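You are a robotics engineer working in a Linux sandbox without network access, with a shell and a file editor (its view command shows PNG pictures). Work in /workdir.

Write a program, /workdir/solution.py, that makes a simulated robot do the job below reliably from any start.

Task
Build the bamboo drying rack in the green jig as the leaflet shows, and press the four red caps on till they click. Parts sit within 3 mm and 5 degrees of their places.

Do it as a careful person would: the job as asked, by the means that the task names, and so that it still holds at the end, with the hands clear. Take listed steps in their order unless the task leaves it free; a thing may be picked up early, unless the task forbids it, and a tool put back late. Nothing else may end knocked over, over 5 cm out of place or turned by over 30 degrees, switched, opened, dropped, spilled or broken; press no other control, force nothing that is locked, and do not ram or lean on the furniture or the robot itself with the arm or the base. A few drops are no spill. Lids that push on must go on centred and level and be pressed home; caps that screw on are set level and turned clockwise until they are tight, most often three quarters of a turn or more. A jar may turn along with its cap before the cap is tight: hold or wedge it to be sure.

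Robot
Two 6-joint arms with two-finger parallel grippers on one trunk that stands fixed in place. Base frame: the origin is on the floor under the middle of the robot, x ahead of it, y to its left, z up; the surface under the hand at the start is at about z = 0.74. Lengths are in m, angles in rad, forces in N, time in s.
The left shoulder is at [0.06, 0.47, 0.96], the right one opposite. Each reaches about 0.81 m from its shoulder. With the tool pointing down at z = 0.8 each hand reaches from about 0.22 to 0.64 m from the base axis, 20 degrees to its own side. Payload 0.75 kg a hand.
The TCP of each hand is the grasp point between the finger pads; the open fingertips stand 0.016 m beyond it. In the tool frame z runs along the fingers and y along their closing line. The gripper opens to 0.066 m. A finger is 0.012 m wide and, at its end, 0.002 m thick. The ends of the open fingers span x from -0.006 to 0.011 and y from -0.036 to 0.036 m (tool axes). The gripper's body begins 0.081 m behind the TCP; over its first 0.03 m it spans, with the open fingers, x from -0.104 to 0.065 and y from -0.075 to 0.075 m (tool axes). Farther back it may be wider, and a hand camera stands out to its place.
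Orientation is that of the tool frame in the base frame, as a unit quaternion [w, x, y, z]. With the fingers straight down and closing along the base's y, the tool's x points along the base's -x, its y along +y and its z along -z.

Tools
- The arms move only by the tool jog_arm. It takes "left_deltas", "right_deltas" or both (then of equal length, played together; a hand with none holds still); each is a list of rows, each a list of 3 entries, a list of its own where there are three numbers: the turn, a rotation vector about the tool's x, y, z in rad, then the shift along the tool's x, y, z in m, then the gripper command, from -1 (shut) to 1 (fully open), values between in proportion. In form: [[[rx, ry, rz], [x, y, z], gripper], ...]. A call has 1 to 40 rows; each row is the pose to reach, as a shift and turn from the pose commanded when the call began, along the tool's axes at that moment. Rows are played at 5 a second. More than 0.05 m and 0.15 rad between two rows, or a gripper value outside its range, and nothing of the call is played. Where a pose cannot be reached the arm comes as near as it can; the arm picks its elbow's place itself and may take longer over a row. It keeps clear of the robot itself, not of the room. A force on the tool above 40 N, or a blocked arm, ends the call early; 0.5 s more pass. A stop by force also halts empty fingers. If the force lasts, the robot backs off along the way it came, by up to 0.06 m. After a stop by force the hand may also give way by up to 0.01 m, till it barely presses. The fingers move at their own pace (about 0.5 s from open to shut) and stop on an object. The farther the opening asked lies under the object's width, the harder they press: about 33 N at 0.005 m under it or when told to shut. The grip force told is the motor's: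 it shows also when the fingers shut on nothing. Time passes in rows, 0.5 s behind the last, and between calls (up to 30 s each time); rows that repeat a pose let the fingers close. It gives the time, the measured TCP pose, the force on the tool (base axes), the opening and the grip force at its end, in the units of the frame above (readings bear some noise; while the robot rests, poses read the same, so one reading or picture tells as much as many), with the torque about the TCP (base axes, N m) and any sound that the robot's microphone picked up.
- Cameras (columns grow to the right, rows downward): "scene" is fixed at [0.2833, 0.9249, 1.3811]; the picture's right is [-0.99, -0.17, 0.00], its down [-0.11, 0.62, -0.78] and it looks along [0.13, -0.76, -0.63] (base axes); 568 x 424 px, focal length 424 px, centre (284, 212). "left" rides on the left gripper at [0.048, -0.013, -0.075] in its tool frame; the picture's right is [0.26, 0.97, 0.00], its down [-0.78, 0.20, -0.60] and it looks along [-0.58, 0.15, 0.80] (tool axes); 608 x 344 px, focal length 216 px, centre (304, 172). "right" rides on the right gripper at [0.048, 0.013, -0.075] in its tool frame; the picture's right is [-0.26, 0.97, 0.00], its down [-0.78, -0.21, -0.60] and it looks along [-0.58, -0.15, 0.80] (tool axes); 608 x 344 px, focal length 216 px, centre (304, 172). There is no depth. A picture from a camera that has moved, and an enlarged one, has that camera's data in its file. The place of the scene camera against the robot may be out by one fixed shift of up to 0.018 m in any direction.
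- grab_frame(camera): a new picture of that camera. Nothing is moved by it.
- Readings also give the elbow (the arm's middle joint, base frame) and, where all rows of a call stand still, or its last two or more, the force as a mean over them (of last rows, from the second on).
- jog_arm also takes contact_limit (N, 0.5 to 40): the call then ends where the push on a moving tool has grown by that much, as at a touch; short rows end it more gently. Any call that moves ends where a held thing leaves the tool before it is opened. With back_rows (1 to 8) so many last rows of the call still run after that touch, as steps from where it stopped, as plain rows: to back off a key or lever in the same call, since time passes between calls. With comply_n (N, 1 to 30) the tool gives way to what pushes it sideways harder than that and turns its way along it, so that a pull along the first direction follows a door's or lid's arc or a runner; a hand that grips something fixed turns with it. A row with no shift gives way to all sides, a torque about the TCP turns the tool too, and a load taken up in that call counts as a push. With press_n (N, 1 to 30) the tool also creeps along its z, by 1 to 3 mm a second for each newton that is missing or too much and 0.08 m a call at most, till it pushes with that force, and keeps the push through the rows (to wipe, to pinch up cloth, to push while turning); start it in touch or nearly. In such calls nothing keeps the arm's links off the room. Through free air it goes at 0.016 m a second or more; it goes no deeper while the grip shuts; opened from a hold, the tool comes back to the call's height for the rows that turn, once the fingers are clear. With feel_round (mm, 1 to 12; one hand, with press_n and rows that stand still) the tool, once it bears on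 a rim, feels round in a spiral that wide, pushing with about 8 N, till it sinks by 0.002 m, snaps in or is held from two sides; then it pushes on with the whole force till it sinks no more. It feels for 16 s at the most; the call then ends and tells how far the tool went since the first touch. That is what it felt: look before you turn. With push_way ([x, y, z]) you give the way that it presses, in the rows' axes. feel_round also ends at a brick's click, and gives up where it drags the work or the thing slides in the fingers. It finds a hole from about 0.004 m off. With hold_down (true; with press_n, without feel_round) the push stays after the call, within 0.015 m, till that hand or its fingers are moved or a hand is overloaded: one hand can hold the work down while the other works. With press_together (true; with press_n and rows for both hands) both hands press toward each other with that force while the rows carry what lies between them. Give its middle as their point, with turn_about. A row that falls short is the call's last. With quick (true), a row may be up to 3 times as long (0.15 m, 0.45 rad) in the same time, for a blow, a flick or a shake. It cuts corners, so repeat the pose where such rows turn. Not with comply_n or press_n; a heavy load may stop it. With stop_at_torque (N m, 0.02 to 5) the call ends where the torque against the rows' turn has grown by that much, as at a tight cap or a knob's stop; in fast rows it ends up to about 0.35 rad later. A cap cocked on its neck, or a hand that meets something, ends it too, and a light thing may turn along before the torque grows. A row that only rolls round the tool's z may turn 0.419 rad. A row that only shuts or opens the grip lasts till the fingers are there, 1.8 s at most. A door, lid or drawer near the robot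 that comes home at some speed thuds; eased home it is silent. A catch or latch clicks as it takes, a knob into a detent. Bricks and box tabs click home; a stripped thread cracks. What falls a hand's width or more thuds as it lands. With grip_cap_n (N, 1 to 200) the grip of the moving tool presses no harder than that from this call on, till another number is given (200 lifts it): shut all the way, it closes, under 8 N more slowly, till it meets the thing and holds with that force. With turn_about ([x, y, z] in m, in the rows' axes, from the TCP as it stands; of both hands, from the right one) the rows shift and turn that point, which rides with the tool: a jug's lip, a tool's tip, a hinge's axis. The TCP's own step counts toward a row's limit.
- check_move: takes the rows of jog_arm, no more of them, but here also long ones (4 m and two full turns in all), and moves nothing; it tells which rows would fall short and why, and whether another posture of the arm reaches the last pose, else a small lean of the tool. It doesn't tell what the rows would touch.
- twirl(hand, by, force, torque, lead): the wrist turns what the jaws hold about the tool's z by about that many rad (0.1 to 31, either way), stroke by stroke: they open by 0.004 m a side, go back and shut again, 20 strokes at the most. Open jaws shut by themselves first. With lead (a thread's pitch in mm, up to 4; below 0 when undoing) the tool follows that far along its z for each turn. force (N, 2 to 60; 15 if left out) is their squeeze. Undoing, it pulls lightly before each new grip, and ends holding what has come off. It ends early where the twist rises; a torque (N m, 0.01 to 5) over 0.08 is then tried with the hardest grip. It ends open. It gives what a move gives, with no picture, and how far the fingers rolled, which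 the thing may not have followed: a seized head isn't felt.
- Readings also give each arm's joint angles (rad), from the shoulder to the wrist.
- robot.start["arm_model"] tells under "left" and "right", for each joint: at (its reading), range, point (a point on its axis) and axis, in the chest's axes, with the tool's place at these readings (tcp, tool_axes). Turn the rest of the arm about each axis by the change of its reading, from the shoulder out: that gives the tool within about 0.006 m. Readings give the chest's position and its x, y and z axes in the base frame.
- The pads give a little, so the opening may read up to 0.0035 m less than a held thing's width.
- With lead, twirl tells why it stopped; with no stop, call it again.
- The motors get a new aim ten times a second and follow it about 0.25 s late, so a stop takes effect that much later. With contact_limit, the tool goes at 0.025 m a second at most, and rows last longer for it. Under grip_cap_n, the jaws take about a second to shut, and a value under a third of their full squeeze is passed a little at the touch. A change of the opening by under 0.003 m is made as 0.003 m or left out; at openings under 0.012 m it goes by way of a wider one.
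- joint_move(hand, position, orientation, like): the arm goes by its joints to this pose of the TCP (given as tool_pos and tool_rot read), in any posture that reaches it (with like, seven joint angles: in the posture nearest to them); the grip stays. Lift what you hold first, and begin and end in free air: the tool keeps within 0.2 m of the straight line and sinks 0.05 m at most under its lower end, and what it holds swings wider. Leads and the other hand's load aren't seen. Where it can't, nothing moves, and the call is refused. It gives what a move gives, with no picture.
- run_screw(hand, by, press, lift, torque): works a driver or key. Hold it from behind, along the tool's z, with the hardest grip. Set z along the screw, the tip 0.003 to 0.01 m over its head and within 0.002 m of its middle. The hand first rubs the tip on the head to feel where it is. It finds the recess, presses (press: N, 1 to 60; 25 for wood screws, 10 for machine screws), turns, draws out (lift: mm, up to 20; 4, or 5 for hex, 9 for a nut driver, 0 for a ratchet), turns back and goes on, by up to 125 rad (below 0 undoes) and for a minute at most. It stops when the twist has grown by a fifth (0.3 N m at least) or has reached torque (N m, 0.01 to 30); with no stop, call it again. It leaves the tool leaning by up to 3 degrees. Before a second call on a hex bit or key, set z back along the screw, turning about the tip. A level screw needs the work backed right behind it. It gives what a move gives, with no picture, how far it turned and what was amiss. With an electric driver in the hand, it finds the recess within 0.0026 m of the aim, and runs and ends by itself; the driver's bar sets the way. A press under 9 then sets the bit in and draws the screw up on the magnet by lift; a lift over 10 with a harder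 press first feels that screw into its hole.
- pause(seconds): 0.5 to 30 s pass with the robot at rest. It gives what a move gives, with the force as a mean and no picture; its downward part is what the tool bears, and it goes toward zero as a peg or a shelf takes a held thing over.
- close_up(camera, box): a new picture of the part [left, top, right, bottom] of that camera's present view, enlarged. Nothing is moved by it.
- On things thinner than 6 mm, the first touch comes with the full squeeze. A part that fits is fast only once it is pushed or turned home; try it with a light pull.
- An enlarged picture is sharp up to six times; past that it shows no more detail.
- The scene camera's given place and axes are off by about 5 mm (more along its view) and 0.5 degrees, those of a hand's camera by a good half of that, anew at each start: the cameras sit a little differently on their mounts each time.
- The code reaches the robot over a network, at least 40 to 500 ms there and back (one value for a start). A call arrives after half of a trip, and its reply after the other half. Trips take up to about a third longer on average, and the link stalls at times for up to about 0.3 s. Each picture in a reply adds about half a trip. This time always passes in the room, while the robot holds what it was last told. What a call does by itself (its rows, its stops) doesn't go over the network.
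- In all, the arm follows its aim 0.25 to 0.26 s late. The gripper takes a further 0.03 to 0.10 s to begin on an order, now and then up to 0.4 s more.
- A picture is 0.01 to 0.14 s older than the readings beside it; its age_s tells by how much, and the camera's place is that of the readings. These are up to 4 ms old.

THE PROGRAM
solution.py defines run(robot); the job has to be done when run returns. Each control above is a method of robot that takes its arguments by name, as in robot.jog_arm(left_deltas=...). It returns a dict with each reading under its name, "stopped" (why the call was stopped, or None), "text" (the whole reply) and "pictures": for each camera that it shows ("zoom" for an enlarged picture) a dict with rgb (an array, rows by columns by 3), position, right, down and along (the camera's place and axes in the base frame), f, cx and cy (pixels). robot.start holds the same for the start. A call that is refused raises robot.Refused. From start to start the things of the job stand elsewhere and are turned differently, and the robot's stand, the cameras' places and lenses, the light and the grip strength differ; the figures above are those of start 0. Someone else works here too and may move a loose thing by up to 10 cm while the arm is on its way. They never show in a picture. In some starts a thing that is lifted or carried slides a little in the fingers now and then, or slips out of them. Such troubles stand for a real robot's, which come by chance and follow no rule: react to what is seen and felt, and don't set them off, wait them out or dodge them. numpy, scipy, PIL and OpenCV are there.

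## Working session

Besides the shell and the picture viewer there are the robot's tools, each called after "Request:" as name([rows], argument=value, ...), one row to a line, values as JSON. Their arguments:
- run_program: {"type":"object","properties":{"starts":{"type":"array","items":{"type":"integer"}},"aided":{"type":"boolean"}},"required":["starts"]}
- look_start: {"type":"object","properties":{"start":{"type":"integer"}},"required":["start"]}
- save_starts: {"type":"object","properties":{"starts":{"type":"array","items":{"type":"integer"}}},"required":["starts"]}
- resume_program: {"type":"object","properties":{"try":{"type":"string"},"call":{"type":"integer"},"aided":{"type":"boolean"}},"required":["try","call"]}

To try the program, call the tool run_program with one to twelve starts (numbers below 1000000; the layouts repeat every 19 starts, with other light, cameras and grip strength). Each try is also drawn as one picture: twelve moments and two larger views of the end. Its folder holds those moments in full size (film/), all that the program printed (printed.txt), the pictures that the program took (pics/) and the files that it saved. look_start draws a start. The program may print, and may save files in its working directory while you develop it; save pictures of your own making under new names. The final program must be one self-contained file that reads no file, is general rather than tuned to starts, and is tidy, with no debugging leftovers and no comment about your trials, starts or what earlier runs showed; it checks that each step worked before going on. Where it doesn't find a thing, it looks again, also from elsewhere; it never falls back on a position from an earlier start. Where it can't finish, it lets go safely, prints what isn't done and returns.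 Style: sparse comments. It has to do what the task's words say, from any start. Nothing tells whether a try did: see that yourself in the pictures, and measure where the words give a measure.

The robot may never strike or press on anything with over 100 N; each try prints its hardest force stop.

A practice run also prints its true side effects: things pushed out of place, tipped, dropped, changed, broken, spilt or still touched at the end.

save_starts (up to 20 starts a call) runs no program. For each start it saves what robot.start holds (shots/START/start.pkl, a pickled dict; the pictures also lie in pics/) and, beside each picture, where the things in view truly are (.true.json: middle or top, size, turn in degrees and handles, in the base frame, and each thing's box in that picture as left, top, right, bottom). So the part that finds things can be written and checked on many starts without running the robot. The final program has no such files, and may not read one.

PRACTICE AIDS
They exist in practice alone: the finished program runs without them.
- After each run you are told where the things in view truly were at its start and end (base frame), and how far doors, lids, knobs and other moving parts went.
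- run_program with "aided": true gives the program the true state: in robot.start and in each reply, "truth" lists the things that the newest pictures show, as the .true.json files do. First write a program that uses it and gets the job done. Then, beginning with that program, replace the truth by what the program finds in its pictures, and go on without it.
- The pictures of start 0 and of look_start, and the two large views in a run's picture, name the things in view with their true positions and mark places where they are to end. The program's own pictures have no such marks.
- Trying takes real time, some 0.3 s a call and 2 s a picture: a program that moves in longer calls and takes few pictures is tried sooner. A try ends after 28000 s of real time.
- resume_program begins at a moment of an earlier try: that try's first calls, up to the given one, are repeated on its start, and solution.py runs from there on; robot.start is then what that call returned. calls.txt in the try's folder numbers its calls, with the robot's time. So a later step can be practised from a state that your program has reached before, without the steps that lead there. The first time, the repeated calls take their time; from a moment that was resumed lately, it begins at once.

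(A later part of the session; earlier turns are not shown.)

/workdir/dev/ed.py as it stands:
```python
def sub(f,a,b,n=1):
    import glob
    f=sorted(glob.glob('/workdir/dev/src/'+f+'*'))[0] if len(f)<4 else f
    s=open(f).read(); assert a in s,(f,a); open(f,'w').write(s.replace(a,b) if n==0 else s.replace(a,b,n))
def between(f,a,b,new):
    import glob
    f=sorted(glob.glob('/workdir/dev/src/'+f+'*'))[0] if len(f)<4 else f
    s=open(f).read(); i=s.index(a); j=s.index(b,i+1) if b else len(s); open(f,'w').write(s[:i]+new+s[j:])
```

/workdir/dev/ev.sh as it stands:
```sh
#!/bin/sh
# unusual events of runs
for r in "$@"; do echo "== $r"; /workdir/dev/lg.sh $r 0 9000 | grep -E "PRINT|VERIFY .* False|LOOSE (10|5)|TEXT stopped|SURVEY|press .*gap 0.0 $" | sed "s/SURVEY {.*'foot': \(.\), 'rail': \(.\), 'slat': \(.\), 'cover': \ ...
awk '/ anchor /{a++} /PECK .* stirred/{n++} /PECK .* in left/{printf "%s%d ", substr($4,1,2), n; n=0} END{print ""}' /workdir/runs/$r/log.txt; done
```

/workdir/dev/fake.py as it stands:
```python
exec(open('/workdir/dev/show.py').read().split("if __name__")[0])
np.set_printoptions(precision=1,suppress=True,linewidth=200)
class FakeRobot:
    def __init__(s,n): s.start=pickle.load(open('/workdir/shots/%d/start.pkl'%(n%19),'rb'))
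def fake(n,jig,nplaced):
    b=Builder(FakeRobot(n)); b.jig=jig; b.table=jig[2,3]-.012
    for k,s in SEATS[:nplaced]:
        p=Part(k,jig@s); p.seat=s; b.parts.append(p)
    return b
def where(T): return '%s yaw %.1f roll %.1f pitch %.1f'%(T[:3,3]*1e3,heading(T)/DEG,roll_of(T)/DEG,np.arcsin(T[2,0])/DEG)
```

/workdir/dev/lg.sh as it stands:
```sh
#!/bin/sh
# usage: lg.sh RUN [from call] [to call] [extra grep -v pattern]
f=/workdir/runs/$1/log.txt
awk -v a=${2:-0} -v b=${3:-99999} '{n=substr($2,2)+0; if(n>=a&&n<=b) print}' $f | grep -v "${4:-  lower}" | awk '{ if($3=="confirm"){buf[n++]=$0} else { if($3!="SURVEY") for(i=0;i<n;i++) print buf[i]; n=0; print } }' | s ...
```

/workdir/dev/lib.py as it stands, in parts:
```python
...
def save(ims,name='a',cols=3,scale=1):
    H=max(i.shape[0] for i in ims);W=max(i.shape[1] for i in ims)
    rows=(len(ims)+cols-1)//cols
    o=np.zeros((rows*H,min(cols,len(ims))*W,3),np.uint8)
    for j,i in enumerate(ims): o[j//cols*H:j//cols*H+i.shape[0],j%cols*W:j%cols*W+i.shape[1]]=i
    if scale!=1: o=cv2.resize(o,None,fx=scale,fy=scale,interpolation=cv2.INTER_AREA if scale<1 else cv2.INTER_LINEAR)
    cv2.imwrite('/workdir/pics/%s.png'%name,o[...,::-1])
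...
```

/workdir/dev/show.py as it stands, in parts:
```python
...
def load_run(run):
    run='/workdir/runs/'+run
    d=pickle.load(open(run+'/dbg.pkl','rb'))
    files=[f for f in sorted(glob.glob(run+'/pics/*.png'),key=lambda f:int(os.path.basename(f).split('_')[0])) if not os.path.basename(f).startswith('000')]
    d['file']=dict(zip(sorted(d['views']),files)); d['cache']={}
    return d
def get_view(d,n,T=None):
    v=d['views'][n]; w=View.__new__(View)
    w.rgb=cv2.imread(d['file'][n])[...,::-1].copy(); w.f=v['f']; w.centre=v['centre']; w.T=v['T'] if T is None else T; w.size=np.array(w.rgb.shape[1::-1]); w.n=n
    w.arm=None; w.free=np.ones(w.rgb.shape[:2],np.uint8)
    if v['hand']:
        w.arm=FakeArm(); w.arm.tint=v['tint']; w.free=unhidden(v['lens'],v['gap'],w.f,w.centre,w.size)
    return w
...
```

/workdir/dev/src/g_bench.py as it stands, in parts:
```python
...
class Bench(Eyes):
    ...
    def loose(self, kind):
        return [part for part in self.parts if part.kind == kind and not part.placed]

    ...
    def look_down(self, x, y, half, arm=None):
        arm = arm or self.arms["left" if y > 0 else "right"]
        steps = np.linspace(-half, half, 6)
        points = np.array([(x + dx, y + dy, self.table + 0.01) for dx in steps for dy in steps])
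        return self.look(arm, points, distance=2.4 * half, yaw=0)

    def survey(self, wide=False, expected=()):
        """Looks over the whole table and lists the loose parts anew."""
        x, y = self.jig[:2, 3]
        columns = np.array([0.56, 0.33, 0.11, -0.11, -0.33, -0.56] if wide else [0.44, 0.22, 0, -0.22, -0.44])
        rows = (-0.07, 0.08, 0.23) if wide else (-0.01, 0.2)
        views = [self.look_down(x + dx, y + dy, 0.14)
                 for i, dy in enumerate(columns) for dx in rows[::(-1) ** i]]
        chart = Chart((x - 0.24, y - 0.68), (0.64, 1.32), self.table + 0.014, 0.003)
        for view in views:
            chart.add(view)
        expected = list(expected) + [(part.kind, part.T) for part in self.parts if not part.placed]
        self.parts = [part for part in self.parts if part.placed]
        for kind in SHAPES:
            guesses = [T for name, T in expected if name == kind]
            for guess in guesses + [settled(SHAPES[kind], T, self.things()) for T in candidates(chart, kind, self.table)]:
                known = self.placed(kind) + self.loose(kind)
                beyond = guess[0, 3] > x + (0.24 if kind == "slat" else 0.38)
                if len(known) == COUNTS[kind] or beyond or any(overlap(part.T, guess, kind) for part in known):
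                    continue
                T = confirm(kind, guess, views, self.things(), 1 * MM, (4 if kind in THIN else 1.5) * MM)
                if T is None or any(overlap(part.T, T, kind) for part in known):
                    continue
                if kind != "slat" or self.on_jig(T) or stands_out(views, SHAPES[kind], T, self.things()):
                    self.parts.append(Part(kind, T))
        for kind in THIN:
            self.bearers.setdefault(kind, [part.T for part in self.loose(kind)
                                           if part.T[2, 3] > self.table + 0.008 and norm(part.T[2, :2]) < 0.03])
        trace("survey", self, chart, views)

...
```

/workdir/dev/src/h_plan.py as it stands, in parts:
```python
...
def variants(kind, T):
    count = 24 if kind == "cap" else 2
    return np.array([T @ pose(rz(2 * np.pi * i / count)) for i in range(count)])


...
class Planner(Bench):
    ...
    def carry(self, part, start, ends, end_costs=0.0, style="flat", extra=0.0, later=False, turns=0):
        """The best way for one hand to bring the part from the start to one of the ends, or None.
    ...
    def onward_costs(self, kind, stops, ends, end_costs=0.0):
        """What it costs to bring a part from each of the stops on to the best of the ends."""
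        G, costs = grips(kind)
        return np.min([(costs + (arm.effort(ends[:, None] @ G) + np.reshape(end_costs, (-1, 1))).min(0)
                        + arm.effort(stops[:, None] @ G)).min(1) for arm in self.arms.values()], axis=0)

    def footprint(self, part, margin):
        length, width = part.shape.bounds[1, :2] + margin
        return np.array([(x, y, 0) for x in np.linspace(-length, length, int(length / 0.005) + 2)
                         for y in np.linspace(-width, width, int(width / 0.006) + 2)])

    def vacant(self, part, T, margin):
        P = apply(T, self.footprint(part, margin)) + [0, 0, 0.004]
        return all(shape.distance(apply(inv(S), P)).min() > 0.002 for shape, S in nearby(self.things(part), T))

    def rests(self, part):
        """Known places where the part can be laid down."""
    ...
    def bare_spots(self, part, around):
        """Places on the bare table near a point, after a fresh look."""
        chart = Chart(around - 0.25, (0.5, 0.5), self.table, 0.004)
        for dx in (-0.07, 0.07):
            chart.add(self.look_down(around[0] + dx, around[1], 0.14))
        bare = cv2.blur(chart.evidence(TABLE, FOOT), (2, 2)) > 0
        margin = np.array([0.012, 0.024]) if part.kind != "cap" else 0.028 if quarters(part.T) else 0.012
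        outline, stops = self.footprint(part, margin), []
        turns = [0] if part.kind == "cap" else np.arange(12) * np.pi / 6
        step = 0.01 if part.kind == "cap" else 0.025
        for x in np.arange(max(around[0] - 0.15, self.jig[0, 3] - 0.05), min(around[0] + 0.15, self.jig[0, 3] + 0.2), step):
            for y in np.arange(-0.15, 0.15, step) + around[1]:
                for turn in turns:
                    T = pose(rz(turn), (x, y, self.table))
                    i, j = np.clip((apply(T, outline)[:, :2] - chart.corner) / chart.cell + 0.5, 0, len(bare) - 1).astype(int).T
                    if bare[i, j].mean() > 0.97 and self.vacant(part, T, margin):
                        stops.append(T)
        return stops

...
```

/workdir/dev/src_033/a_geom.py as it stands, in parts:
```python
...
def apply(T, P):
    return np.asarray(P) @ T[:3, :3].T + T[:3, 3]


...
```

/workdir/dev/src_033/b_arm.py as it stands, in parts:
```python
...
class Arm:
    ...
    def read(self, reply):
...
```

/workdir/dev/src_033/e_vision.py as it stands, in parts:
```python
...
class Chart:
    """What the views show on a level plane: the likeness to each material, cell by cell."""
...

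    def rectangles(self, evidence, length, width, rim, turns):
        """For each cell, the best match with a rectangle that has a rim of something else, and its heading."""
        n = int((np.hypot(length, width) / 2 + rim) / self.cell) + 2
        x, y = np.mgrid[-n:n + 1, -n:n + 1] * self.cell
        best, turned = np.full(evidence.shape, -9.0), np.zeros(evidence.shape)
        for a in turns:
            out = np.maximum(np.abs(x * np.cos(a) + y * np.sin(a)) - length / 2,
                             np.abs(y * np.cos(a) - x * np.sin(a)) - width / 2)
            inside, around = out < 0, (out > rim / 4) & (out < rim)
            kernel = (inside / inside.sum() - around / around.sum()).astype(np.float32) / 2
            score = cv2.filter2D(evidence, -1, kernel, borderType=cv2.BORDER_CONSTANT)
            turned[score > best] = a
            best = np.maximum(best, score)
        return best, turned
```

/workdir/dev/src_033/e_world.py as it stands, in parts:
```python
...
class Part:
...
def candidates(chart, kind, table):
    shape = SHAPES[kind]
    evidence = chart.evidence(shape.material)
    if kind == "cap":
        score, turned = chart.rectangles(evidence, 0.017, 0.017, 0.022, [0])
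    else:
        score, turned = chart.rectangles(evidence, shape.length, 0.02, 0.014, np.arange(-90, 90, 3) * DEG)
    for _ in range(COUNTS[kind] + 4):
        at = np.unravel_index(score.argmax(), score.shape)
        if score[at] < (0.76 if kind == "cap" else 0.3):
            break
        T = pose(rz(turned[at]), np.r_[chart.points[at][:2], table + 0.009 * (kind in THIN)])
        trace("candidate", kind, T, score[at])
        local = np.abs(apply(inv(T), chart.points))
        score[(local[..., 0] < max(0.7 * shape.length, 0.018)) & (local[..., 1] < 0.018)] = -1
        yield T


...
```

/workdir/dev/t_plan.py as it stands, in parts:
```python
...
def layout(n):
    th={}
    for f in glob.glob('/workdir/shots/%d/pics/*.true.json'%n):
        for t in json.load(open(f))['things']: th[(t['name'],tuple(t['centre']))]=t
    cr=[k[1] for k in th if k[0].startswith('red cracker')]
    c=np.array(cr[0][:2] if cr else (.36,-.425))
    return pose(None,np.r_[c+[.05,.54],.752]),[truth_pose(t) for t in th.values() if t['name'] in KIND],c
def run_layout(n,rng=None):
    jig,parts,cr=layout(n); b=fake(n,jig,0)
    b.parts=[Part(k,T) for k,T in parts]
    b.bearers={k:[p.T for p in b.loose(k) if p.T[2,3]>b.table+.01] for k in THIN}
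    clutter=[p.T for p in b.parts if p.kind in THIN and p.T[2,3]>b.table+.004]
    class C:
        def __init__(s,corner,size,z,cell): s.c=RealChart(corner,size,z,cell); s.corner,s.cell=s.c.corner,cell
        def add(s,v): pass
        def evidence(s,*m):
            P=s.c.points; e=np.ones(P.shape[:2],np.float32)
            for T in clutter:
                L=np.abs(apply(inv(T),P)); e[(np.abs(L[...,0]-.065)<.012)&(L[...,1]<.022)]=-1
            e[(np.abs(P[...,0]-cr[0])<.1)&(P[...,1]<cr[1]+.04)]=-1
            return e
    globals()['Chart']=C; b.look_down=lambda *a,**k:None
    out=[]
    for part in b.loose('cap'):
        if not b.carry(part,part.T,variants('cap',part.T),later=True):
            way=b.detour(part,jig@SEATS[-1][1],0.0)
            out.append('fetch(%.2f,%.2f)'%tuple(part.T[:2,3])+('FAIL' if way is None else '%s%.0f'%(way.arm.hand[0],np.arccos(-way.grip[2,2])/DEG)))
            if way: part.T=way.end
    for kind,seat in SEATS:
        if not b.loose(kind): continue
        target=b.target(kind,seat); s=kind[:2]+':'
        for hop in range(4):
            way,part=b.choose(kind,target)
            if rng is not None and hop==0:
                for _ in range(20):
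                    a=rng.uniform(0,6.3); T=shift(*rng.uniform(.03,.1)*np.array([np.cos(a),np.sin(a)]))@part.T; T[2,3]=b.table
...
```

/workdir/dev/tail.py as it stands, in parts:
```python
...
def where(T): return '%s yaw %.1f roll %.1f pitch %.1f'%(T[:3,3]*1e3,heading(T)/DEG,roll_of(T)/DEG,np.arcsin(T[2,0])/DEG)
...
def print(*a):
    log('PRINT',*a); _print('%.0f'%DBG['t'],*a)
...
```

```bash
cd /workdir; cat > dev/t_capscore.py <<'E'
exec(open('/workdir/dev/fake.py').read())
import re
for run in sys.argv[1:]:
    d=load_run(run); L=open('/workdir/runs/%s/log.txt'%run).read()
    n=int(re.search(r'#(\d+) SURVEY',L).group(1)); jig=np.array(re.findall(r'adjust.*?\[(.*?)\]',L)[-1].split(),float)/1e3
    views=[get_view(d,k) for k in sorted(d['views']) if n-20<k<=n]
    chart=Chart((jig[0]-.24,jig[1]-.68),(.64,1.32),jig[2]+.002,.003)
    for v in views: chart.add(v)
    score,_=chart.rectangles(chart.evidence(CAP),.017,.017,.022,[0]); out=[]
    for _ in range(8):
        at=np.unravel_index(score.argmax(),score.shape); p=chart.points[at]; out.append('%.2f(%.2f,%.2f)'%(score[at],p[0],p[1]))
        score[np.abs(chart.points-p)[...,:2].max(-1)<.018]=-1
    print(run,len(views),*out)
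E
python dev/t_capscore.py 033_start24 033_start29 033_start33 033_start34 028_start27 027_start2 027_start6 027_start11 027_start18 026_start0 026_start3 026_start4
```

```text
033_start24 10 0.93(0.66,0.12) 0.93(0.62,-0.29) 0.92(0.64,-0.10) 0.65(0.39,-0.05) 0.62(0.31,-0.44) 0.61(0.42,-0.44) 0.56(0.36,-0.40) 0.55(0.37,-0.44)
033_start29 10 0.94(0.63,-0.23) 0.93(0.62,-0.12) 0.91(0.57,-0.19) 0.84(0.38,-0.01) 0.74(0.30,-0.39) 0.69(0.30,-0.35) 0.61(0.42,-0.36) 0.59(0.35,-0.35)
033_start33 10 0.94(0.68,-0.30) 0.93(0.55,0.02) 0.89(0.74,-0.27) 0.89(0.59,-0.25) 0.71(0.41,-0.45) 0.67(0.31,-0.45) 0.65(0.42,-0.41) 0.58(0.35,-0.40)
033_start34 10 0.94(0.51,-0.18) 0.92(0.55,0.04) 0.91(0.56,0.12) 0.89(0.71,0.13) 0.69(0.69,0.13) 0.66(0.30,-0.25) 0.66(0.30,-0.21) 0.56(0.41,-0.26)
028_start27 10 0.97(0.41,0.15) 0.94(0.55,-0.17) 0.93(0.64,0.18) 0.92(0.33,-0.16) 0.75(0.31,-0.24) 0.73(0.43,-0.24) 0.67(0.31,-0.20) 0.65(0.36,-0.20)
027_start2 10 0.94(0.56,-0.19) 0.94(0.45,-0.29) 0.90(0.57,0.10) 0.89(0.62,0.07) 0.73(0.41,-0.35) 0.66(0.30,-0.35) 0.65(0.30,-0.31) 0.64(0.41,-0.31)
027_start6 10 0.94(0.50,-0.23) 0.93(0.61,0.07) 0.92(0.62,-0.08) 0.91(0.63,-0.03) 0.71(0.26,-0.40) 0.63(0.26,-0.36) 0.61(0.37,-0.40) 0.61(0.32,-0.36)
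027_start11 10 0.94(0.47,-0.05) 0.94(0.59,-0.26) 0.93(0.58,-0.20) 0.93(0.62,-0.12) 0.67(0.30,-0.44) 0.67(0.41,-0.44) 0.62(0.41,-0.40) 0.58(0.30,-0.40)
027_start18 10 0.93(0.63,-0.32) 0.91(0.71,-0.19) 0.90(0.63,-0.37) 0.90(0.65,0.09) 0.74(0.35,-0.39) 0.70(0.35,-0.35) 0.64(0.46,-0.35) 0.59(0.42,-0.35)
026_start0 10 0.95(0.59,0.13) 0.94(0.50,-0.23) 0.93(0.59,-0.10) 0.90(0.61,-0.25) 0.68(0.36,-0.40) 0.61(0.25,-0.40) 0.60(0.25,-0.36) 0.59(0.30,-0.36)
026_start3 10 0.92(0.57,-0.19) 0.92(0.54,-0.32) 0.92(0.33,-0.36) 0.91(0.43,-0.35) 0.67(0.42,-0.45) 0.59(0.31,-0.44) 0.58(0.36,-0.40) 0.56(0.37,-0.44)
026_start4 10 0.94(0.56,0.29) 0.94(0.60,-0.02) 0.94(0.53,0.08) 0.93(0.58,-0.14) 0.69(0.30,-0.25) 0.68(0.41,-0.25) 0.62(0.36,-0.25) 0.62(0.35,-0.21)
```

```bash
cd /workdir; python - <<'E'
exec(open('dev/ed.py').read())
f='/workdir/dev/src/e_vision.py'
sub(f,'def rectangles(self, evidence, length, width, rim, turns):','def rectangles(self, evidence, length, width, rim, turns, rim_share=0.5):')
sub(f,'kernel = (inside / inside.sum() - around / around.sum()).astype(np.float32) / 2','kernel = ((1 - rim_share) * inside / inside.sum() - rim_share * around / around.sum()).astype(np.float32)')
f='/workdir/dev/src/e_world.py'
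sub(f,'0.017, 0.017, 0.022, [0])','0.017, 0.017, 0.022, [0], 0.75)')
sub(f,'(0.76 if kind == "cap" else 0.3)','(0.7 if kind == "cap" else 0.3)')
E
sed -i 's/.022,\[0\])/.022,[0],.75)/' dev/t_capscore.py; python dev/t_capscore.py 033_start24 033_start29 033_start33 033_start34 028_start27 027_start2 027_start18 026_start3
```

```text
033_start24 10 0.95(0.62,-0.28) 0.95(0.65,0.12) 0.94(0.64,-0.10) 0.65(0.31,-0.44) 0.63(0.39,-0.05) 0.60(0.31,-0.40) 0.57(0.20,0.33) 0.57(0.42,-0.40)
033_start29 10 0.96(0.63,-0.23) 0.95(0.62,-0.12) 0.95(0.57,-0.19) 0.84(0.38,-0.01) 0.72(0.30,-0.39) 0.71(0.30,-0.35) 0.64(0.42,-0.36) 0.61(0.38,0.05)
033_start33 10 0.96(0.68,-0.30) 0.95(0.55,0.02) 0.92(0.59,-0.25) 0.91(0.74,-0.27) 0.70(0.45,0.71) 0.69(0.45,-0.48) 0.67(0.41,-0.45) 0.67(0.30,-0.44)
033_start34 10 0.96(0.51,-0.18) 0.94(0.54,0.04) 0.94(0.56,0.12) 0.89(0.71,0.13) 0.75(0.69,0.13) 0.68(0.45,0.88) 0.68(0.30,-0.21) 0.68(0.44,-0.30)
028_start27 10 0.98(0.41,0.15) 0.96(0.55,-0.17) 0.95(0.33,-0.16) 0.94(0.64,0.18) 0.77(0.31,-0.24) 0.74(0.43,-0.24) 0.73(0.31,-0.20) 0.71(0.45,0.90)
027_start2 10 0.96(0.56,-0.19) 0.95(0.45,-0.29) 0.93(0.57,0.10) 0.91(0.62,0.07) 0.75(0.41,-0.35) 0.72(0.30,-0.35) 0.71(0.30,-0.31) 0.71(0.67,0.12)
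027_start18 10 0.94(0.63,-0.32) 0.94(0.63,-0.37) 0.92(0.71,-0.19) 0.90(0.64,0.09) 0.73(0.44,0.31) 0.72(0.35,-0.39) 0.72(0.49,0.74) 0.72(0.35,-0.35)
026_start3 10 0.96(0.54,-0.32) 0.95(0.33,-0.36) 0.95(0.43,-0.35) 0.95(0.57,-0.19) 0.67(0.42,-0.45) 0.63(0.36,0.01) 0.62(0.31,-0.44) 0.61(0.31,-0.40)
```

```bash
cd /workdir; cat > dev/t_cover.py <<'E'
exec(open('/workdir/dev/fake.py').read())
import re
ims=[]
for run in sys.argv[1:]:
    d=load_run(run); L=open('/workdir/runs/%s/log.txt'%run).read()
    n=int(re.search(r'#(\d+) SURVEY',L).group(1)); jig=np.array(re.findall(r'adjust.*?\[(.*?)\]',L)[-1].split(),float)/1e3
    views=[get_view(d,k) for k in sorted(d['views']) if n-20<k<=n]
    chart=Chart((jig[0]-.24,jig[1]-.68),(.64,1.32),jig[2]+.002,.003)
    for v in views: chart.add(v)
    e=chart.evidence(CAP); w=chart.weight
    ims.append(np.dstack([(e+1)*127,np.clip(np.sqrt(w)*100,0,255),(chart.evidence(PALE,PLATE)+1)*100]).astype(np.uint8)[::-1,::-1])
    print([ (v.T[:3,3]*100).round().tolist() for v in views])
save(ims,cols=1,scale=2)
E
python dev/t_cover.py 033_start24 027_start18
```

```text
[[33.0, 56.0, 114.0], [43.0, 57.0, 111.0], [43.0, 34.0, 111.0], [34.0, 34.0, 114.0], [40.0, 13.0, 115.0], [34.0, 19.0, 116.0], [42.0, -15.0, 103.0], [30.0, -13.0, 106.0], [35.0, -33.0, 108.0], [46.0, -36.0, 105.0]]
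[[39.0, 62.0, 108.0], [46.0, 51.0, 108.0], [51.0, 42.0, 105.0], [40.0, 40.0, 107.0], [44.0, 17.0, 104.0], [43.0, 23.0, 107.0], [32.0, -14.0, 112.0], [30.0, -9.0, 105.0], [45.0, -28.0, 104.0], [38.0, -35.0, 116.0]]
```

View /workdir/pics/a.png

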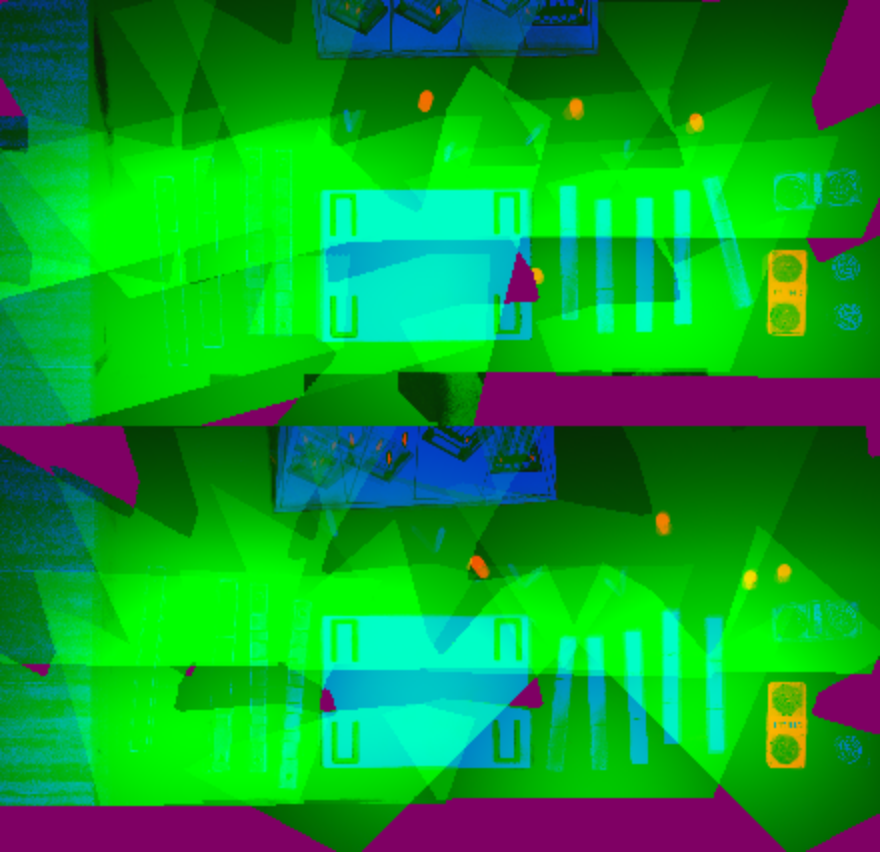

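```bash
cd /workdir; cp dev/src_033/e_vision.py dev/src_033/e_world.py dev/src/; sed -i 's/.022,\[0\],.75)/.022,[0])/' dev/t_capscore.py; python - <<'E'
exec(open('dev/ed.py').read())
between('g_','''    def survey(self''','''        expected = list(expected)''','''    def scan(self, wide):
        """Pictures of the whole table and their chart; places that the fingers hid are looked at again."""
        x, y = self.jig[:2, 3]
        columns = np.array([0.56, 0.33, 0.11, -0.11, -0.33, -0.56] if wide else [0.44, 0.22, 0, -0.22, -0.44])
        rows = (-0.07, 0.08, 0.23) if wide else (-0.01, 0.2)
        views = [self.look_down(x + dx, y + dy, 0.14)
                 for i, dy in enumerate(columns) for dx in rows[::(-1) ** i]]
        chart = Chart((x - 0.24, y - 0.68), (0.64, 1.32), self.table + 0.014, 0.003)
        for view in views:
            chart.add(view)
        wanted = (np.abs(chart.points[..., :2] - [x + 0.09, y]) < [0.21, 0.52]).all(-1)
        for _ in range(4):
            blind = cv2.blur((wanted & (chart.weight < 0.05)).astype(np.float32), (15, 15))
            if blind.max() < 0.05:
                break
            spot = chart.points.reshape(-1, 3)[blind.argmax()]
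            wanted &= norm(chart.points - spot, axis=-1) > 0.04
            with suppress(Trouble):
                views.append(self.look_down(*spot[:2], 0.08))
                chart.add(views[-1])
        return views, chart

    def survey(self, wide=False, expected=()):
        """Lists the loose parts anew."""
        views, chart = self.scan(wide)
''')
sub('g_','beyond = guess[0, 3] > x + (0.24','beyond = guess[0, 3] > self.jig[0, 3] + (0.24')
E
cat >> dev/t_cover.py <<'E'
wanted = (np.abs(chart.points[..., :2] - [jig[0] + 0.09, jig[1]]) < [0.21, 0.52]).all(-1)
print([(t,(wanted&(w<t)).sum()) for t in (.01,.05,.1,.2)])
E
for r in 033_start24 027_start18 033_start34 026_start0; do python dev/t_cover.py $r | tail -1; done; dev/build.sh;  python dev/t_plan.py 0 6 10 14 15 18 | tail
```

```text
[(0.01, np.int64(268)), (0.05, np.int64(268)), (0.1, np.int64(270)), (0.2, np.int64(318))]
[(0.01, np.int64(282)), (0.05, np.int64(282)), (0.1, np.int64(282)), (0.2, np.int64(282))]
[(0.01, np.int64(465)), (0.05, np.int64(465)), (0.1, np.int64(465)), (0.2, np.int64(465))]
[(0.01, np.int64(1426)), (0.05, np.int64(1426)), (0.1, np.int64(1426)), (0.2, np.int64(1426))]
6 sl:l25 sl:rl25 sl:rl25 sl:r25 ca:l30 ca:r45l ca:r25 ca:r35 [2s]
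10 fo:r40l sl:l25 sl:rl25 sl:rl30 sl:rl30 sl:r40 ca:r30l ca:r30 [3s]
14 fetch(0.55,0.02)l30 fo:l25 fo:r35l sl:r30l sl:r30l sl:r30l sl:r35 ca:r25 ca:r40 [6s]
15 fo:l35dl sl:l25 ca:l25 ca:l45 ca:r40 [1s]
18 fetch(0.65,0.09)l35 fo:r35dl fo:l30dl sl:l25 sl:FAIL(0.44,-0.09,2) sl:FAIL(0.45,-0.15,2) sl:FAIL(0.48,-0.20,0) sl:rr50 ca:r40l ca:r40 [7s]
```

```bash
cd /workdir; grep "WAY relay slat" runs/027_start18/log.txt | cut -c8-210; sed -i 's/np.array(\[0.012, 0.024\])/np.array([0.012, 0.018])/' dev/src/h_plan.py; python dev/t_plan.py 0 18
```

```text
#527 WAY relay slat [436.1 -90.6 752.1] yaw 2.1 roll -0.0 pitch -0.2 right cost 2.7 lean 15 at [-3.1  0.  18. ] open 0.044 -> [432.5 -39.1 750.5] yaw -5.9 roll 0.0 pitch 0.0
#612 WAY relay slat [ 444.8 -148.2  752.5] yaw 2.8 roll -0.0 pitch -0.1 right cost 2.7 lean 15 at [-3.1  0.  18. ] open 0.044 -> [432.5 -39.1 750.5] yaw -5.9 roll 0.0 pitch 0.0
#710 WAY relay slat [ 474.  -201.4  752.4] yaw 0.5 roll -0.1 pitch -0.1 right cost 2.7 lean 15 at [-3.1  0.  18. ] open 0.044 -> [432.5 -39.1 750.5] yaw -5.9 roll 0.0 pitch 0.0
#797 WAY relay slat [ 464.6 -266.1  752.4] yaw 1.6 roll -0.1 pitch -0.0 right cost 2.7 lean 15 at [-3.1  0.  18. ] open 0.044 -> [432.5 -39.1 750.5] yaw -5.9 roll 0.0 pitch 0.0
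18 fetch(0.65,0.09)l35 fo:r35dl fo:l30dl sl:l25 sl:rl30 sl:rl30 sl:rl40 sl:rl40 ca:r40l ca:r40 [7s]
```

```bash
cd /workdir; cat > /tmp/t.py <<'E'
src=open('/workdir/dev/t_plan.py').read()
exec(src[:src.index('def run_layout')])
jig,parts,cr=layout(18)
for k,T in parts:
    if k=='slat': print(where(T))
b=fake(18,jig,5); b.parts+=[Part(k,T) for k,T in parts if k in('slat','cap')]
b.bearers={k:[p.T for p in b.loose(k) if p.T[2,3]>b.table+.01] for k in THIN}
s=sorted(b.loose('slat'),key=lambda p:-p.T[1,3]); b.parts.remove(s[0]); p=s[1]
target=b.target('slat',SEATS[5][1]); stops=b.rests(p)
for T in stops: print(where(T), b.onward_costs('slat',np.array([T]),variants('slat',target)), bool(b.carry(p,T,variants('slat',target))), bool(b.carry(p,p.T,np.array([T]))))
E
python /tmp/t.py
```

```text
[439. -39. 752.] yaw -6.0 roll 0.0 pitch 0.0
[441. -92. 752.] yaw 2.0 roll 0.0 pitch 0.0
[ 449. -149.  752.] yaw 2.0 roll 0.0 pitch 0.0
[ 479. -202.  752.] yaw 0.0 roll 0.0 pitch 0.0
[ 470. -267.  752.] yaw 1.0 roll 0.0 pitch 0.0
[460. 102. 786.] yaw 0.0 roll 0.0 pitch 0.0 [0.2] True False
[460. 102. 786.] yaw 180.0 roll 0.0 pitch 0.0 [0.2] True False
[460. 144. 786.] yaw 0.0 roll 0.0 pitch 0.0 [0.] True False
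[460. 144. 786.] yaw 180.0 roll 0.0 pitch 0.0 [0.] True False
[460. 186. 786.] yaw 0.0 roll 0.0 pitch 0.0 [0.] True False
[460. 186. 786.] yaw 180.0 roll 0.0 pitch 0.0 [0.] True False
[460. 228. 786.] yaw 0.0 roll 0.0 pitch 0.0 [0.] True False
[460. 228. 786.] yaw 180.0 roll 0.0 pitch 0.0 [0.] True False
[439. -39. 752.] yaw -6.0 roll 0.0 pitch 0.0 [2.3] True True
[439. -39. 752.] yaw 174.0 roll 0.0 pitch 0.0 [2.3] True True
[441. -92. 752.] yaw 2.0 roll 0.0 pitch 0.0 [inf] False True
[441. -92. 752.] yaw -178.0 roll 0.0 pitch 0.0 [inf] False True
```

```bash
cd /workdir; sed -i "s/            if way: part.T=way.end/            if way: part.T=way.end; out.append('>(%.3f,%.3f)'%tuple(way.end[:2,3]))/; s/            part.T=way.end\$/            part.T=way.end; s+='' if direct or not os.environ.get('V') else '>(%.2f,%.2f,%.0f)'%(*way.end[:2,3],heading(way.end)\/DEG)/" dev/t_plan.py; V=1 python dev/t_plan.py 0 18 14; grep "WAY relay cap" runs/027_start18/log.txt | head -1 | cut -c8-210
```

```text
18 fetch(0.65,0.09)l35 >(0.420,-0.017) fo:r35d>(0.41,0.12,120)l fo:l30d>(0.46,0.19,105)l sl:l25 sl:r>(0.46,-0.14,120)l30 sl:r>(0.46,-0.14,120)l30 sl:r>(0.46,-0.14,120)l40 sl:r>(0.46,-0.14,120)l40 ca:r40>(0.42,-0.02,45)l ca:r40 [6s]
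14 fetch(0.55,0.02)l30 >(0.380,-0.072) fo:l25 fo:r35>(0.41,0.09,30)l sl:r30>(0.41,0.05,0)l sl:r30>(0.41,0.05,0)l sl:r30>(0.41,0.05,0)l sl:r35 ca:r>(0.38,-0.07,-45)l ca:r25 ca:r40 [5s]
#89 WAY relay cap [648.8  90.3 739.5] yaw 0.0 roll 0.0 pitch 0.0 left cost 4.5 lean 35 at [-5.   2.9 21.5] open 0.038 -> [608.8 230.3 739.7] yaw 0.0 roll 0.0 pitch 0.0
```

```bash
cd /workdir; sed -i 's/np.array(\[0.012, 0.018\])/np.array([0.012, 0.022])/' dev/src/h_plan.py; python - <<'E'
exec(open('dev/ed.py').read())
sub('h_','''        P = apply(T, self.footprint(part, margin)) + [0, 0, 0.004]
''','''        P = np.vstack([apply(T, self.footprint(part, margin)) + [0, 0, z] for z in (0.004, part.shape.height - 0.004)])
''')
E
(python dev/t_plan.py 0 0 1 2 3 4 5 6 7 8 9 > /tmp/a.txt &  python dev/t_plan.py 0 10 11 12 13 14 15 16 17 18 >/tmp/b.txt; wait); cat /tmp/a.txt /tmp/b.txt | grep -c . ; grep -h "FAIL\|LOOP\|fetch" /tmp/a.txt /tmp/b.txt; dev/build.sh
```

```text
19
14 fetch(0.55,0.02)l30 >(0.550,0.098) fo:l25 fo:r35l sl:r30l sl:r30l sl:r30l sl:r35 ca:r25 ca:r40 [6s]
18 fetch(0.65,0.09)l35 >(0.600,0.123) fo:r35dl fo:l30dl sl:l25 sl:rl30 sl:rl30 sl:rl30 sl:rl30 ca:l25 ca:r40l ca:r40 [5s]
```

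Request:
run_program(starts=[29,34,20,26], aided=true)

```text
start 29: the program ran to its end; ended at 1737 s after 1198 calls; force stops 0; side effects: none; picture: runs/035_start29/film.png
truly, at the start (base frame, m): dowelled foot middle [0.449, 0.424, 0.767], turned 99.0 degrees; notched rail middle [0.412, 0.361, 0.748], turned 1.0 degrees; green cover strip middle [0.466, 0.493, 0.756], turned 4.0 degrees; dowelled foot middle [0.564, -0.044, 0.767], turned -8.0 degrees; notched rail middle [0.637, 0.349, 0.748], turned 89.0 degrees; green cover strip middle [0.411, 0.581, 0.751], turned 8.0 degrees; bamboo slat middle [0.422, -0.057, 0.756], turned 0.0 degrees; bamboo slat middle [0.405, -0.096, 0.756], turned 0.0 degrees; bamboo slat middle [0.388, -0.153, 0.756], turned 2.0 degrees; bamboo slat middle [0.41, -0.204, 0.756], turned -5.0 degrees; bamboo slat middle [0.417, -0.298, 0.751], turned -7.0 degrees; dowel cap middle [0.382, -0.015, 0.749], turned 179.0 degrees; dowel cap middle [0.57, -0.191, 0.749], turned -26.0 degrees; dowel cap middle [0.619, -0.119, 0.749], turned -156.0 degrees; dowel cap middle [0.627, -0.227, 0.749], turned -23.0 degrees; red cracker pack middle [0.36, -0.375, 0.75], turned -2.0 degrees
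truly, at the end (base frame, m): dowelled foot middle [0.411, 0.044, 0.779], turned 90.0 degrees; notched rail middle [0.485, 0.165, 0.778], turned -90.0 degrees; green cover strip middle [0.485, 0.165, 0.79], turned -90.0 degrees; dowelled foot middle [0.409, 0.287, 0.779], turned 90.0 degrees; notched rail middle [0.335, 0.165, 0.778], turned 90.0 degrees; green cover strip middle [0.335, 0.165, 0.79], turned -90.0 degrees; bamboo slat middle [0.409, 0.249, 0.782], turned 0.0 degrees; bamboo slat middle [0.41, 0.207, 0.782], turned 0.0 degrees; bamboo slat middle [0.409, 0.166, 0.782], turned 0.0 degrees; bamboo slat middle [0.41, 0.124, 0.782], turned 0.0 degrees; bamboo slat middle [0.41, 0.082, 0.782], turned 0.0 degrees; dowel cap middle [0.484, 0.287, 0.803], turned -126.0 degrees; dowel cap middle [0.486, 0.044, 0.803], turned -31.0 degrees; dowel cap middle [0.334, 0.287, 0.803], turned -68.0 degrees; dowel cap middle [0.336, 0.044, 0.803], turned 7.0 degrees; yellow cracker pack middle [0.36, -0.465, 0.75], turned 2.0 degrees
969 Trouble: a slat has shifted in the hand.
cpu 109

start 34: the program ran to its end; ended at 1556 s after 1150 calls; force stops 0; side effects: none; picture: runs/035_start34/film.png
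truly, at the start (base frame, m): dowelled foot middle [0.602, 0.366, 0.767], turned 162.0 degrees; notched rail middle [0.441, 0.52, 0.748], turned 6.0 degrees; green cover strip middle [0.436, 0.642, 0.756], turned -3.0 degrees; dowelled foot middle [0.607, 0.035, 0.767], turned -5.0 degrees; notched rail middle [0.458, 0.588, 0.748], turned 1.0 degrees; green cover strip middle [0.44, 0.727, 0.75], turned 0.0 degrees; bamboo slat middle [0.398, 0.113, 0.756], turned -5.0 degrees; bamboo slat middle [0.415, 0.051, 0.756], turned 0.0 degrees; bamboo slat middle [0.413, 0.003, 0.756], turned 2.0 degrees; bamboo slat middle [0.408, -0.064, 0.756], turned 2.0 degrees; bamboo slat middle [0.379, -0.125, 0.756], turned -6.0 degrees; dowel cap middle [0.557, 0.132, 0.749], turned 35.0 degrees; dowel cap middle [0.513, -0.167, 0.749], turned 14.0 degrees; dowel cap middle [0.707, 0.145, 0.749], turned 84.0 degrees; dowel cap middle [0.546, 0.054, 0.749], turned -53.0 degrees; red cracker pack middle [0.36, -0.225, 0.75], turned -2.0 degrees
truly, at the end (base frame, m): dowelled foot middle [0.41, 0.193, 0.779], turned 90.0 degrees; notched rail middle [0.484, 0.315, 0.778], turned -90.0 degrees; green cover strip middle [0.484, 0.315, 0.79], turned -90.0 degrees; dowelled foot middle [0.409, 0.437, 0.779], turned -90.0 degrees; notched rail middle [0.335, 0.315, 0.778], turned -90.0 degrees; green cover strip middle [0.335, 0.314, 0.79], turned -90.0 degrees; bamboo slat middle [0.41, 0.399, 0.782], turned 0.0 degrees; bamboo slat middle [0.41, 0.357, 0.782], turned 0.0 degrees; bamboo slat middle [0.41, 0.314, 0.782], turned 0.0 degrees; bamboo slat middle [0.41, 0.273, 0.782], turned 0.0 degrees; bamboo slat middle [0.409, 0.231, 0.782], turned 0.0 degrees; dowel cap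 middle [0.334, 0.437, 0.803], turned 56.0 degrees; dowel cap middle [0.335, 0.193, 0.803], turned -5.0 degrees; dowel cap middle [0.484, 0.437, 0.803], turned -151.0 degrees; dowel cap middle [0.485, 0.193, 0.803], turned -47.0 degrees; noodle cracker box right front ear middle [0.325, -0.466, 0.741], turned to -0.0 degrees (shut 90.0, open 0.0)
truly, parts that move: noodle cracker box right front ear turns from 90 (shut) to 0 (open) degrees: -0 at the start, -0 to -0 on the way, -0 at the end; noodle cracker box front wall turns from 90 (shut) to 0 (open) degrees: -0 at the start, -0 to -0 on the way, -0 at the end
736 Trouble: the left arm stopped.
1335 Trouble: the left arm stopped.
cpu 104

start 20: the program ran to its end; ended at 1981 s after 1109 calls; force stops 0; side effects: none; picture: runs/035_start20/film.png
truly, at the start (base frame, m): dowelled foot middle [0.644, 0.194, 0.767], turned -27.0 degrees; notched rail middle [0.428, 0.322, 0.748], turned -1.0 degrees; green cover strip middle [0.435, 0.437, 0.756], turned 0.0 degrees; dowelled foot middle [0.591, -0.06, 0.767], turned -33.0 degrees; notched rail middle [0.499, 0.378, 0.748], turned 3.0 degrees; green cover strip middle [0.538, 0.509, 0.755], turned -8.0 degrees; bamboo slat middle [0.392, -0.093, 0.756], turned 4.0 degrees; bamboo slat middle [0.405, -0.143, 0.756], turned 1.0 degrees; bamboo slat middle [0.366, -0.195, 0.756], turned -2.0 degrees; bamboo slat middle [0.401, -0.25, 0.756], turned 7.0 degrees; bamboo slat middle [0.404, -0.308, 0.756], turned -1.0 degrees; dowel cap middle [0.527, -0.182, 0.749], turned 7.0 degrees; dowel cap middle [0.583, -0.253, 0.749], turned -42.0 degrees; dowel cap middle [0.549, -0.296, 0.749], turned -141.0 degrees; dowel cap middle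 [0.643, -0.18, 0.749], turned -42.0 degrees; red cracker pack middle [0.36, -0.425, 0.75], turned -2.0 degrees
truly, at the end (base frame, m): dowelled foot middle [0.409, 0.237, 0.779], turned 90.0 degrees; notched rail middle [0.334, 0.114, 0.778], turned -90.0 degrees; green cover strip middle [0.485, 0.114, 0.79], turned -90.0 degrees; dowelled foot middle [0.409, -0.008, 0.779], turned -90.0 degrees; notched rail middle [0.484, 0.114, 0.778], turned -90.0 degrees; green cover strip middle [0.335, 0.114, 0.79], turned -90.0 degrees; bamboo slat middle [0.41, 0.198, 0.782], turned 0.0 degrees; bamboo slat middle [0.409, 0.156, 0.782], turned 0.0 degrees; bamboo slat middle [0.41, 0.115, 0.782], turned 0.0 degrees; bamboo slat middle [0.408, 0.073, 0.782], turned 180.0 degrees; bamboo slat middle [0.41, 0.03, 0.782], turned 0.0 degrees; dowel cap middle [0.484, 0.237, 0.803], turned 22.0 degrees; dowel cap middle [0.484, -0.008, 0.803], turned 19.0 degrees; dowel cap middle [0.334, -0.008, 0.803], turned -77.0 degrees; dowel cap middle [0.334, 0.236, 0.803], turned 15.0 degrees; yellow cracker pack middle [0.36, -0.515, 0.75], turned 2.0 degrees
truly, parts that move: noodle cracker box right front ear turns from 90 (shut) to 0 (open) degrees: -0 at the start, -0 to -0 on the way, -0 at the end; noodle cracker box inner wall turns from 90 (shut) to 0 (open) degrees: -0 at the start, -0 to -0 on the way, -0 at the end; noodle cracker box wall top turns from 90 (shut) to 0 (open) degrees: -0 at the start, -0 to -0 on the way, -0 at the end
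1011 Trouble: the right arm stopped.
cpu 98

start 26: the program ran to its end; ended at 1876 s after 1159 calls; force stops 0; side effects: none; picture: runs/035_start26/film.png
truly, at the start (base frame, m): dowelled foot middle [0.614, 0.13, 0.767], turned 167.0 degrees; notched rail middle [0.442, 0.322, 0.748], turned -1.0 degrees; green cover strip middle [0.435, 0.437, 0.756], turned 0.0 degrees; dowelled foot middle [0.713, -0.276, 0.767], turned -4.0 degrees; notched rail middle [0.42, 0.385, 0.748], turned 5.0 degrees; green cover strip middle [0.466, 0.535, 0.744], turned 0.0 degrees; bamboo slat middle [0.392, -0.091, 0.756], turned 6.0 degrees; bamboo slat middle [0.404, -0.148, 0.756], turned -1.0 degrees; bamboo slat middle [0.405, -0.2, 0.756], turned 0.0 degrees; bamboo slat middle [0.364, -0.247, 0.754], turned 1.0 degrees; bamboo slat middle [0.446, -0.301, 0.754], turned 0.0 degrees; dowel cap middle [0.639, -0.241, 0.749], turned -11.0 degrees; dowel cap middle [0.534, -0.162, 0.749], turned -163.0 degrees; dowel cap middle [0.539, -0.37, 0.749], turned 46.0 degrees; dowel cap middle [0.671, -0.097, 0.749], turned 159.0 degrees; red cracker pack middle [0.36, -0.425, 0.75], turned -2.0 degrees
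truly, at the end (base frame, m): dowelled foot middle [0.41, -0.008, 0.779], turned -90.0 degrees; notched rail middle [0.335, 0.115, 0.778], turned -90.0 degrees; green cover strip middle [0.484, 0.114, 0.79], turned -90.0 degrees; dowelled foot middle [0.409, 0.237, 0.779], turned 90.0 degrees; notched rail middle [0.485, 0.114, 0.778], turned -90.0 degrees; green cover strip middle [0.334, 0.114, 0.79], turned -90.0 degrees; bamboo slat middle [0.411, 0.198, 0.782], turned 0.0 degrees; bamboo slat middle [0.41, 0.157, 0.782], turned 0.0 degrees; bamboo slat middle [0.41, 0.114, 0.782], turned 0.0 degrees; bamboo slat middle [0.409, 0.073, 0.782], turned 0.0 degrees; bamboo slat middle [0.41, 0.03, 0.782], turned 180.0 degrees; dowel cap middle [0.335, -0.008, 0.803], turned 26.0 degrees; dowel cap middle [0.334, 0.237, 0.803], turned -133.0 degrees; dowel cap middle [0.485, -0.008, 0.803], turned 103.0 degrees; dowel cap middle [0.484, 0.237, 0.803], turned -81.0 degrees; yellow cracker pack middle [0.36, -0.515, 0.75], turned 2.0 degrees
truly, parts that move: noodle cracker box left front ear turns from 90 (shut) to 0 (open) degrees: -0 at the start, -0 to -0 on the way, -0 at the end; noodle cracker box inner wall turns from 90 (shut) to 0 (open) degrees: -0 at the start, -0 to -0 on the way, -0 at the end; noodle cracker box right front ear turns from 90 (shut) to 0 (open) degrees: -0 at the start, -0 to -0 on the way, -0 at the end
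cpu 98
```

```bash
cd /workdir; cp -r dev/src dev/src_035; dev/ev.sh 035_start29 035_start34 035_start20 035_start26; python dev/caperr.py 035; grep -h "   cap" runs/035_start29/log.txt | head -12 | cut -c8-120
```

```text
== 035_start29
#79 SURVEY 22524 | #621 LOOSE 5 fit 287 [-1. 4. -1.9] share 0.54 n 34 | #660 PRINT Trouble: a slat has shifted in the hand. | #705 SURVEY 00124 | #755 VERIFY slat False [-2. 0.7 0.1] yaw -0.6 | #760 VERIFY slat False [-2.1 0.9 -0. ] yaw -0.5 | #1183 VERIFY slat False [-1. 0.7 0. ] yaw -0.4 | #1183 VERIFY slat False [-1. 0.5 0. ] yaw -0.1 | 
ra1 ra1 sl1 sl2 sl2 sl2 sl1 co2 co1 ca3 ca2 ca1 ca1 
== 035_start34
#79 SURVEY 22524 | #172 VERIFY foot False [-0.4 1.3 2.8] yaw 0.6 | #176 VERIFY foot False [-0.4 1.4 3.2] yaw 0.4 | #195 LOOSE 5 fit 117 [1.1 -2.9 -0.4] share 0.89 n 85 | #545 TEXT stopped in row 5 (left hand): the held thing left the tool;  | #545 PRINT Trouble: the left arm stopped. | #578 SURVEY 00324 | #990 TEXT stopped in row 5 (left hand): the held thing left the tool;  | #990 PRINT Trouble: the left arm stopped. | #1024 SURVEY 00003 | 
ra2 ra1 sl2 sl2 sl1 sl1 sl1 co1 co2 ca2 ca3 ca2 ca1 
== 035_start20
#76 SURVEY 22524 | #142 LOOSE 5 fit 105 [-0. -6.6 -1.9] share 0.82 n 188 | #569 TEXT stopped in row 5 (right hand): the held thing left the tool;  | #569 PRINT Trouble: the right arm stopped. | #601 SURVEY 00224 | #1098 VERIFY slat False [-1.5 -0.9 0.2] yaw -179.9 | 
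ra2 ra1 sl1 sl2 sl1 sl1 sl1 co2 co3 ca2 ca3 ca1 ca1 
== 035_start26
#76 SURVEY 22524 | #741 VERIFY slat False [2.1 0.6 0.1] yaw -0.8 | 
ra1 ra3 sl2 sl2 sl2 sl3 sl5 co1 co1 ca2 ca4 ca3 ca2 
035_start20  [866 l20 0.4 -1.4 n2] [960 l20 -0.0 0.0 n3] [1017 r25 0.0 -1.4 n1] [1070 r4 1.3 -1.8 n1]
035_start26  [912 l20 -0.5 -0.9 n2] [1013 l19 1.4 -1.4 n4] [1074 r25 3.5 0.7 n3] [1127 r20 0.5 0.9 n2]
035_start29  [953 l15 1.7 -1.0 n3] [1050 l15 -0.0 0.0 n2] [1105 r30 0.0 1.4 n1] [1156 r20 0.5 0.9 n1]
035_start34  [917 l10 1.0 -0.0 n2] [971 l15 1.0 -0.0 n3] [1067 l25 0.9 -0.5 n2] [1119 r40 2.3 -2.7 n1]
[ 0.9 -0.5  2.1] [1.  1.1 0.9]
#945    cap fit 467 [-0.1 -0.   0.3] mm [ 0.3  0.1 -0. ] deg share 0.96 n 27
#945    cap turned fit 468 [-0.3 -0.   0.3] mm [ 0.2  1.8 -0. ] deg share 1.00 n 28
#948    cap fit 470 [-0.5 -0.1  0.7] mm [ 0.3  0.  -0. ] deg share 1.00 n 28
#948    cap turned fit 471 [-0.6 -0.1  0.6] mm [ 0.2  1.2 -0. ] deg share 1.00 n 28
#959    cap fit 474 [-0.2 -0.1  0.4] mm [ 0.2  0.  -0. ] deg share 1.00 n 27
#959    cap turned fit 475 [-0.2 -0.1  0.4] mm [ 0.1  0.4 -0. ] deg share 1.00 n 28
#965    cap fit 477 [-0.3 -0.   0.6] mm [ 0.3  0.  -0. ] deg share 1.00 n 28
#965    cap turned fit 478 [-0.4 -0.   0.6] mm [ 0.3  1.  -0. ] deg share 1.00 n 28
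#1002    cap fit 487 [-0.5  0.8  0.7] mm [ 0.6 -0.1  0. ] deg share 0.82 n 28
#1002    cap turned fit 488 [-0.3  0.8  0.6] mm [ 0.6 -1.   0. ] deg share 0.85 n 29
#1041    cap fit 493 [-0.8 -0.2  0.9] mm [-0.1 -0.1 -0. ] deg share 1.00 n 28
#1041    cap turned fit 494 [-0.8 -0.2  1. ] mm [-0.1 -1.5 -0. ] deg share 1.00 n 28
```

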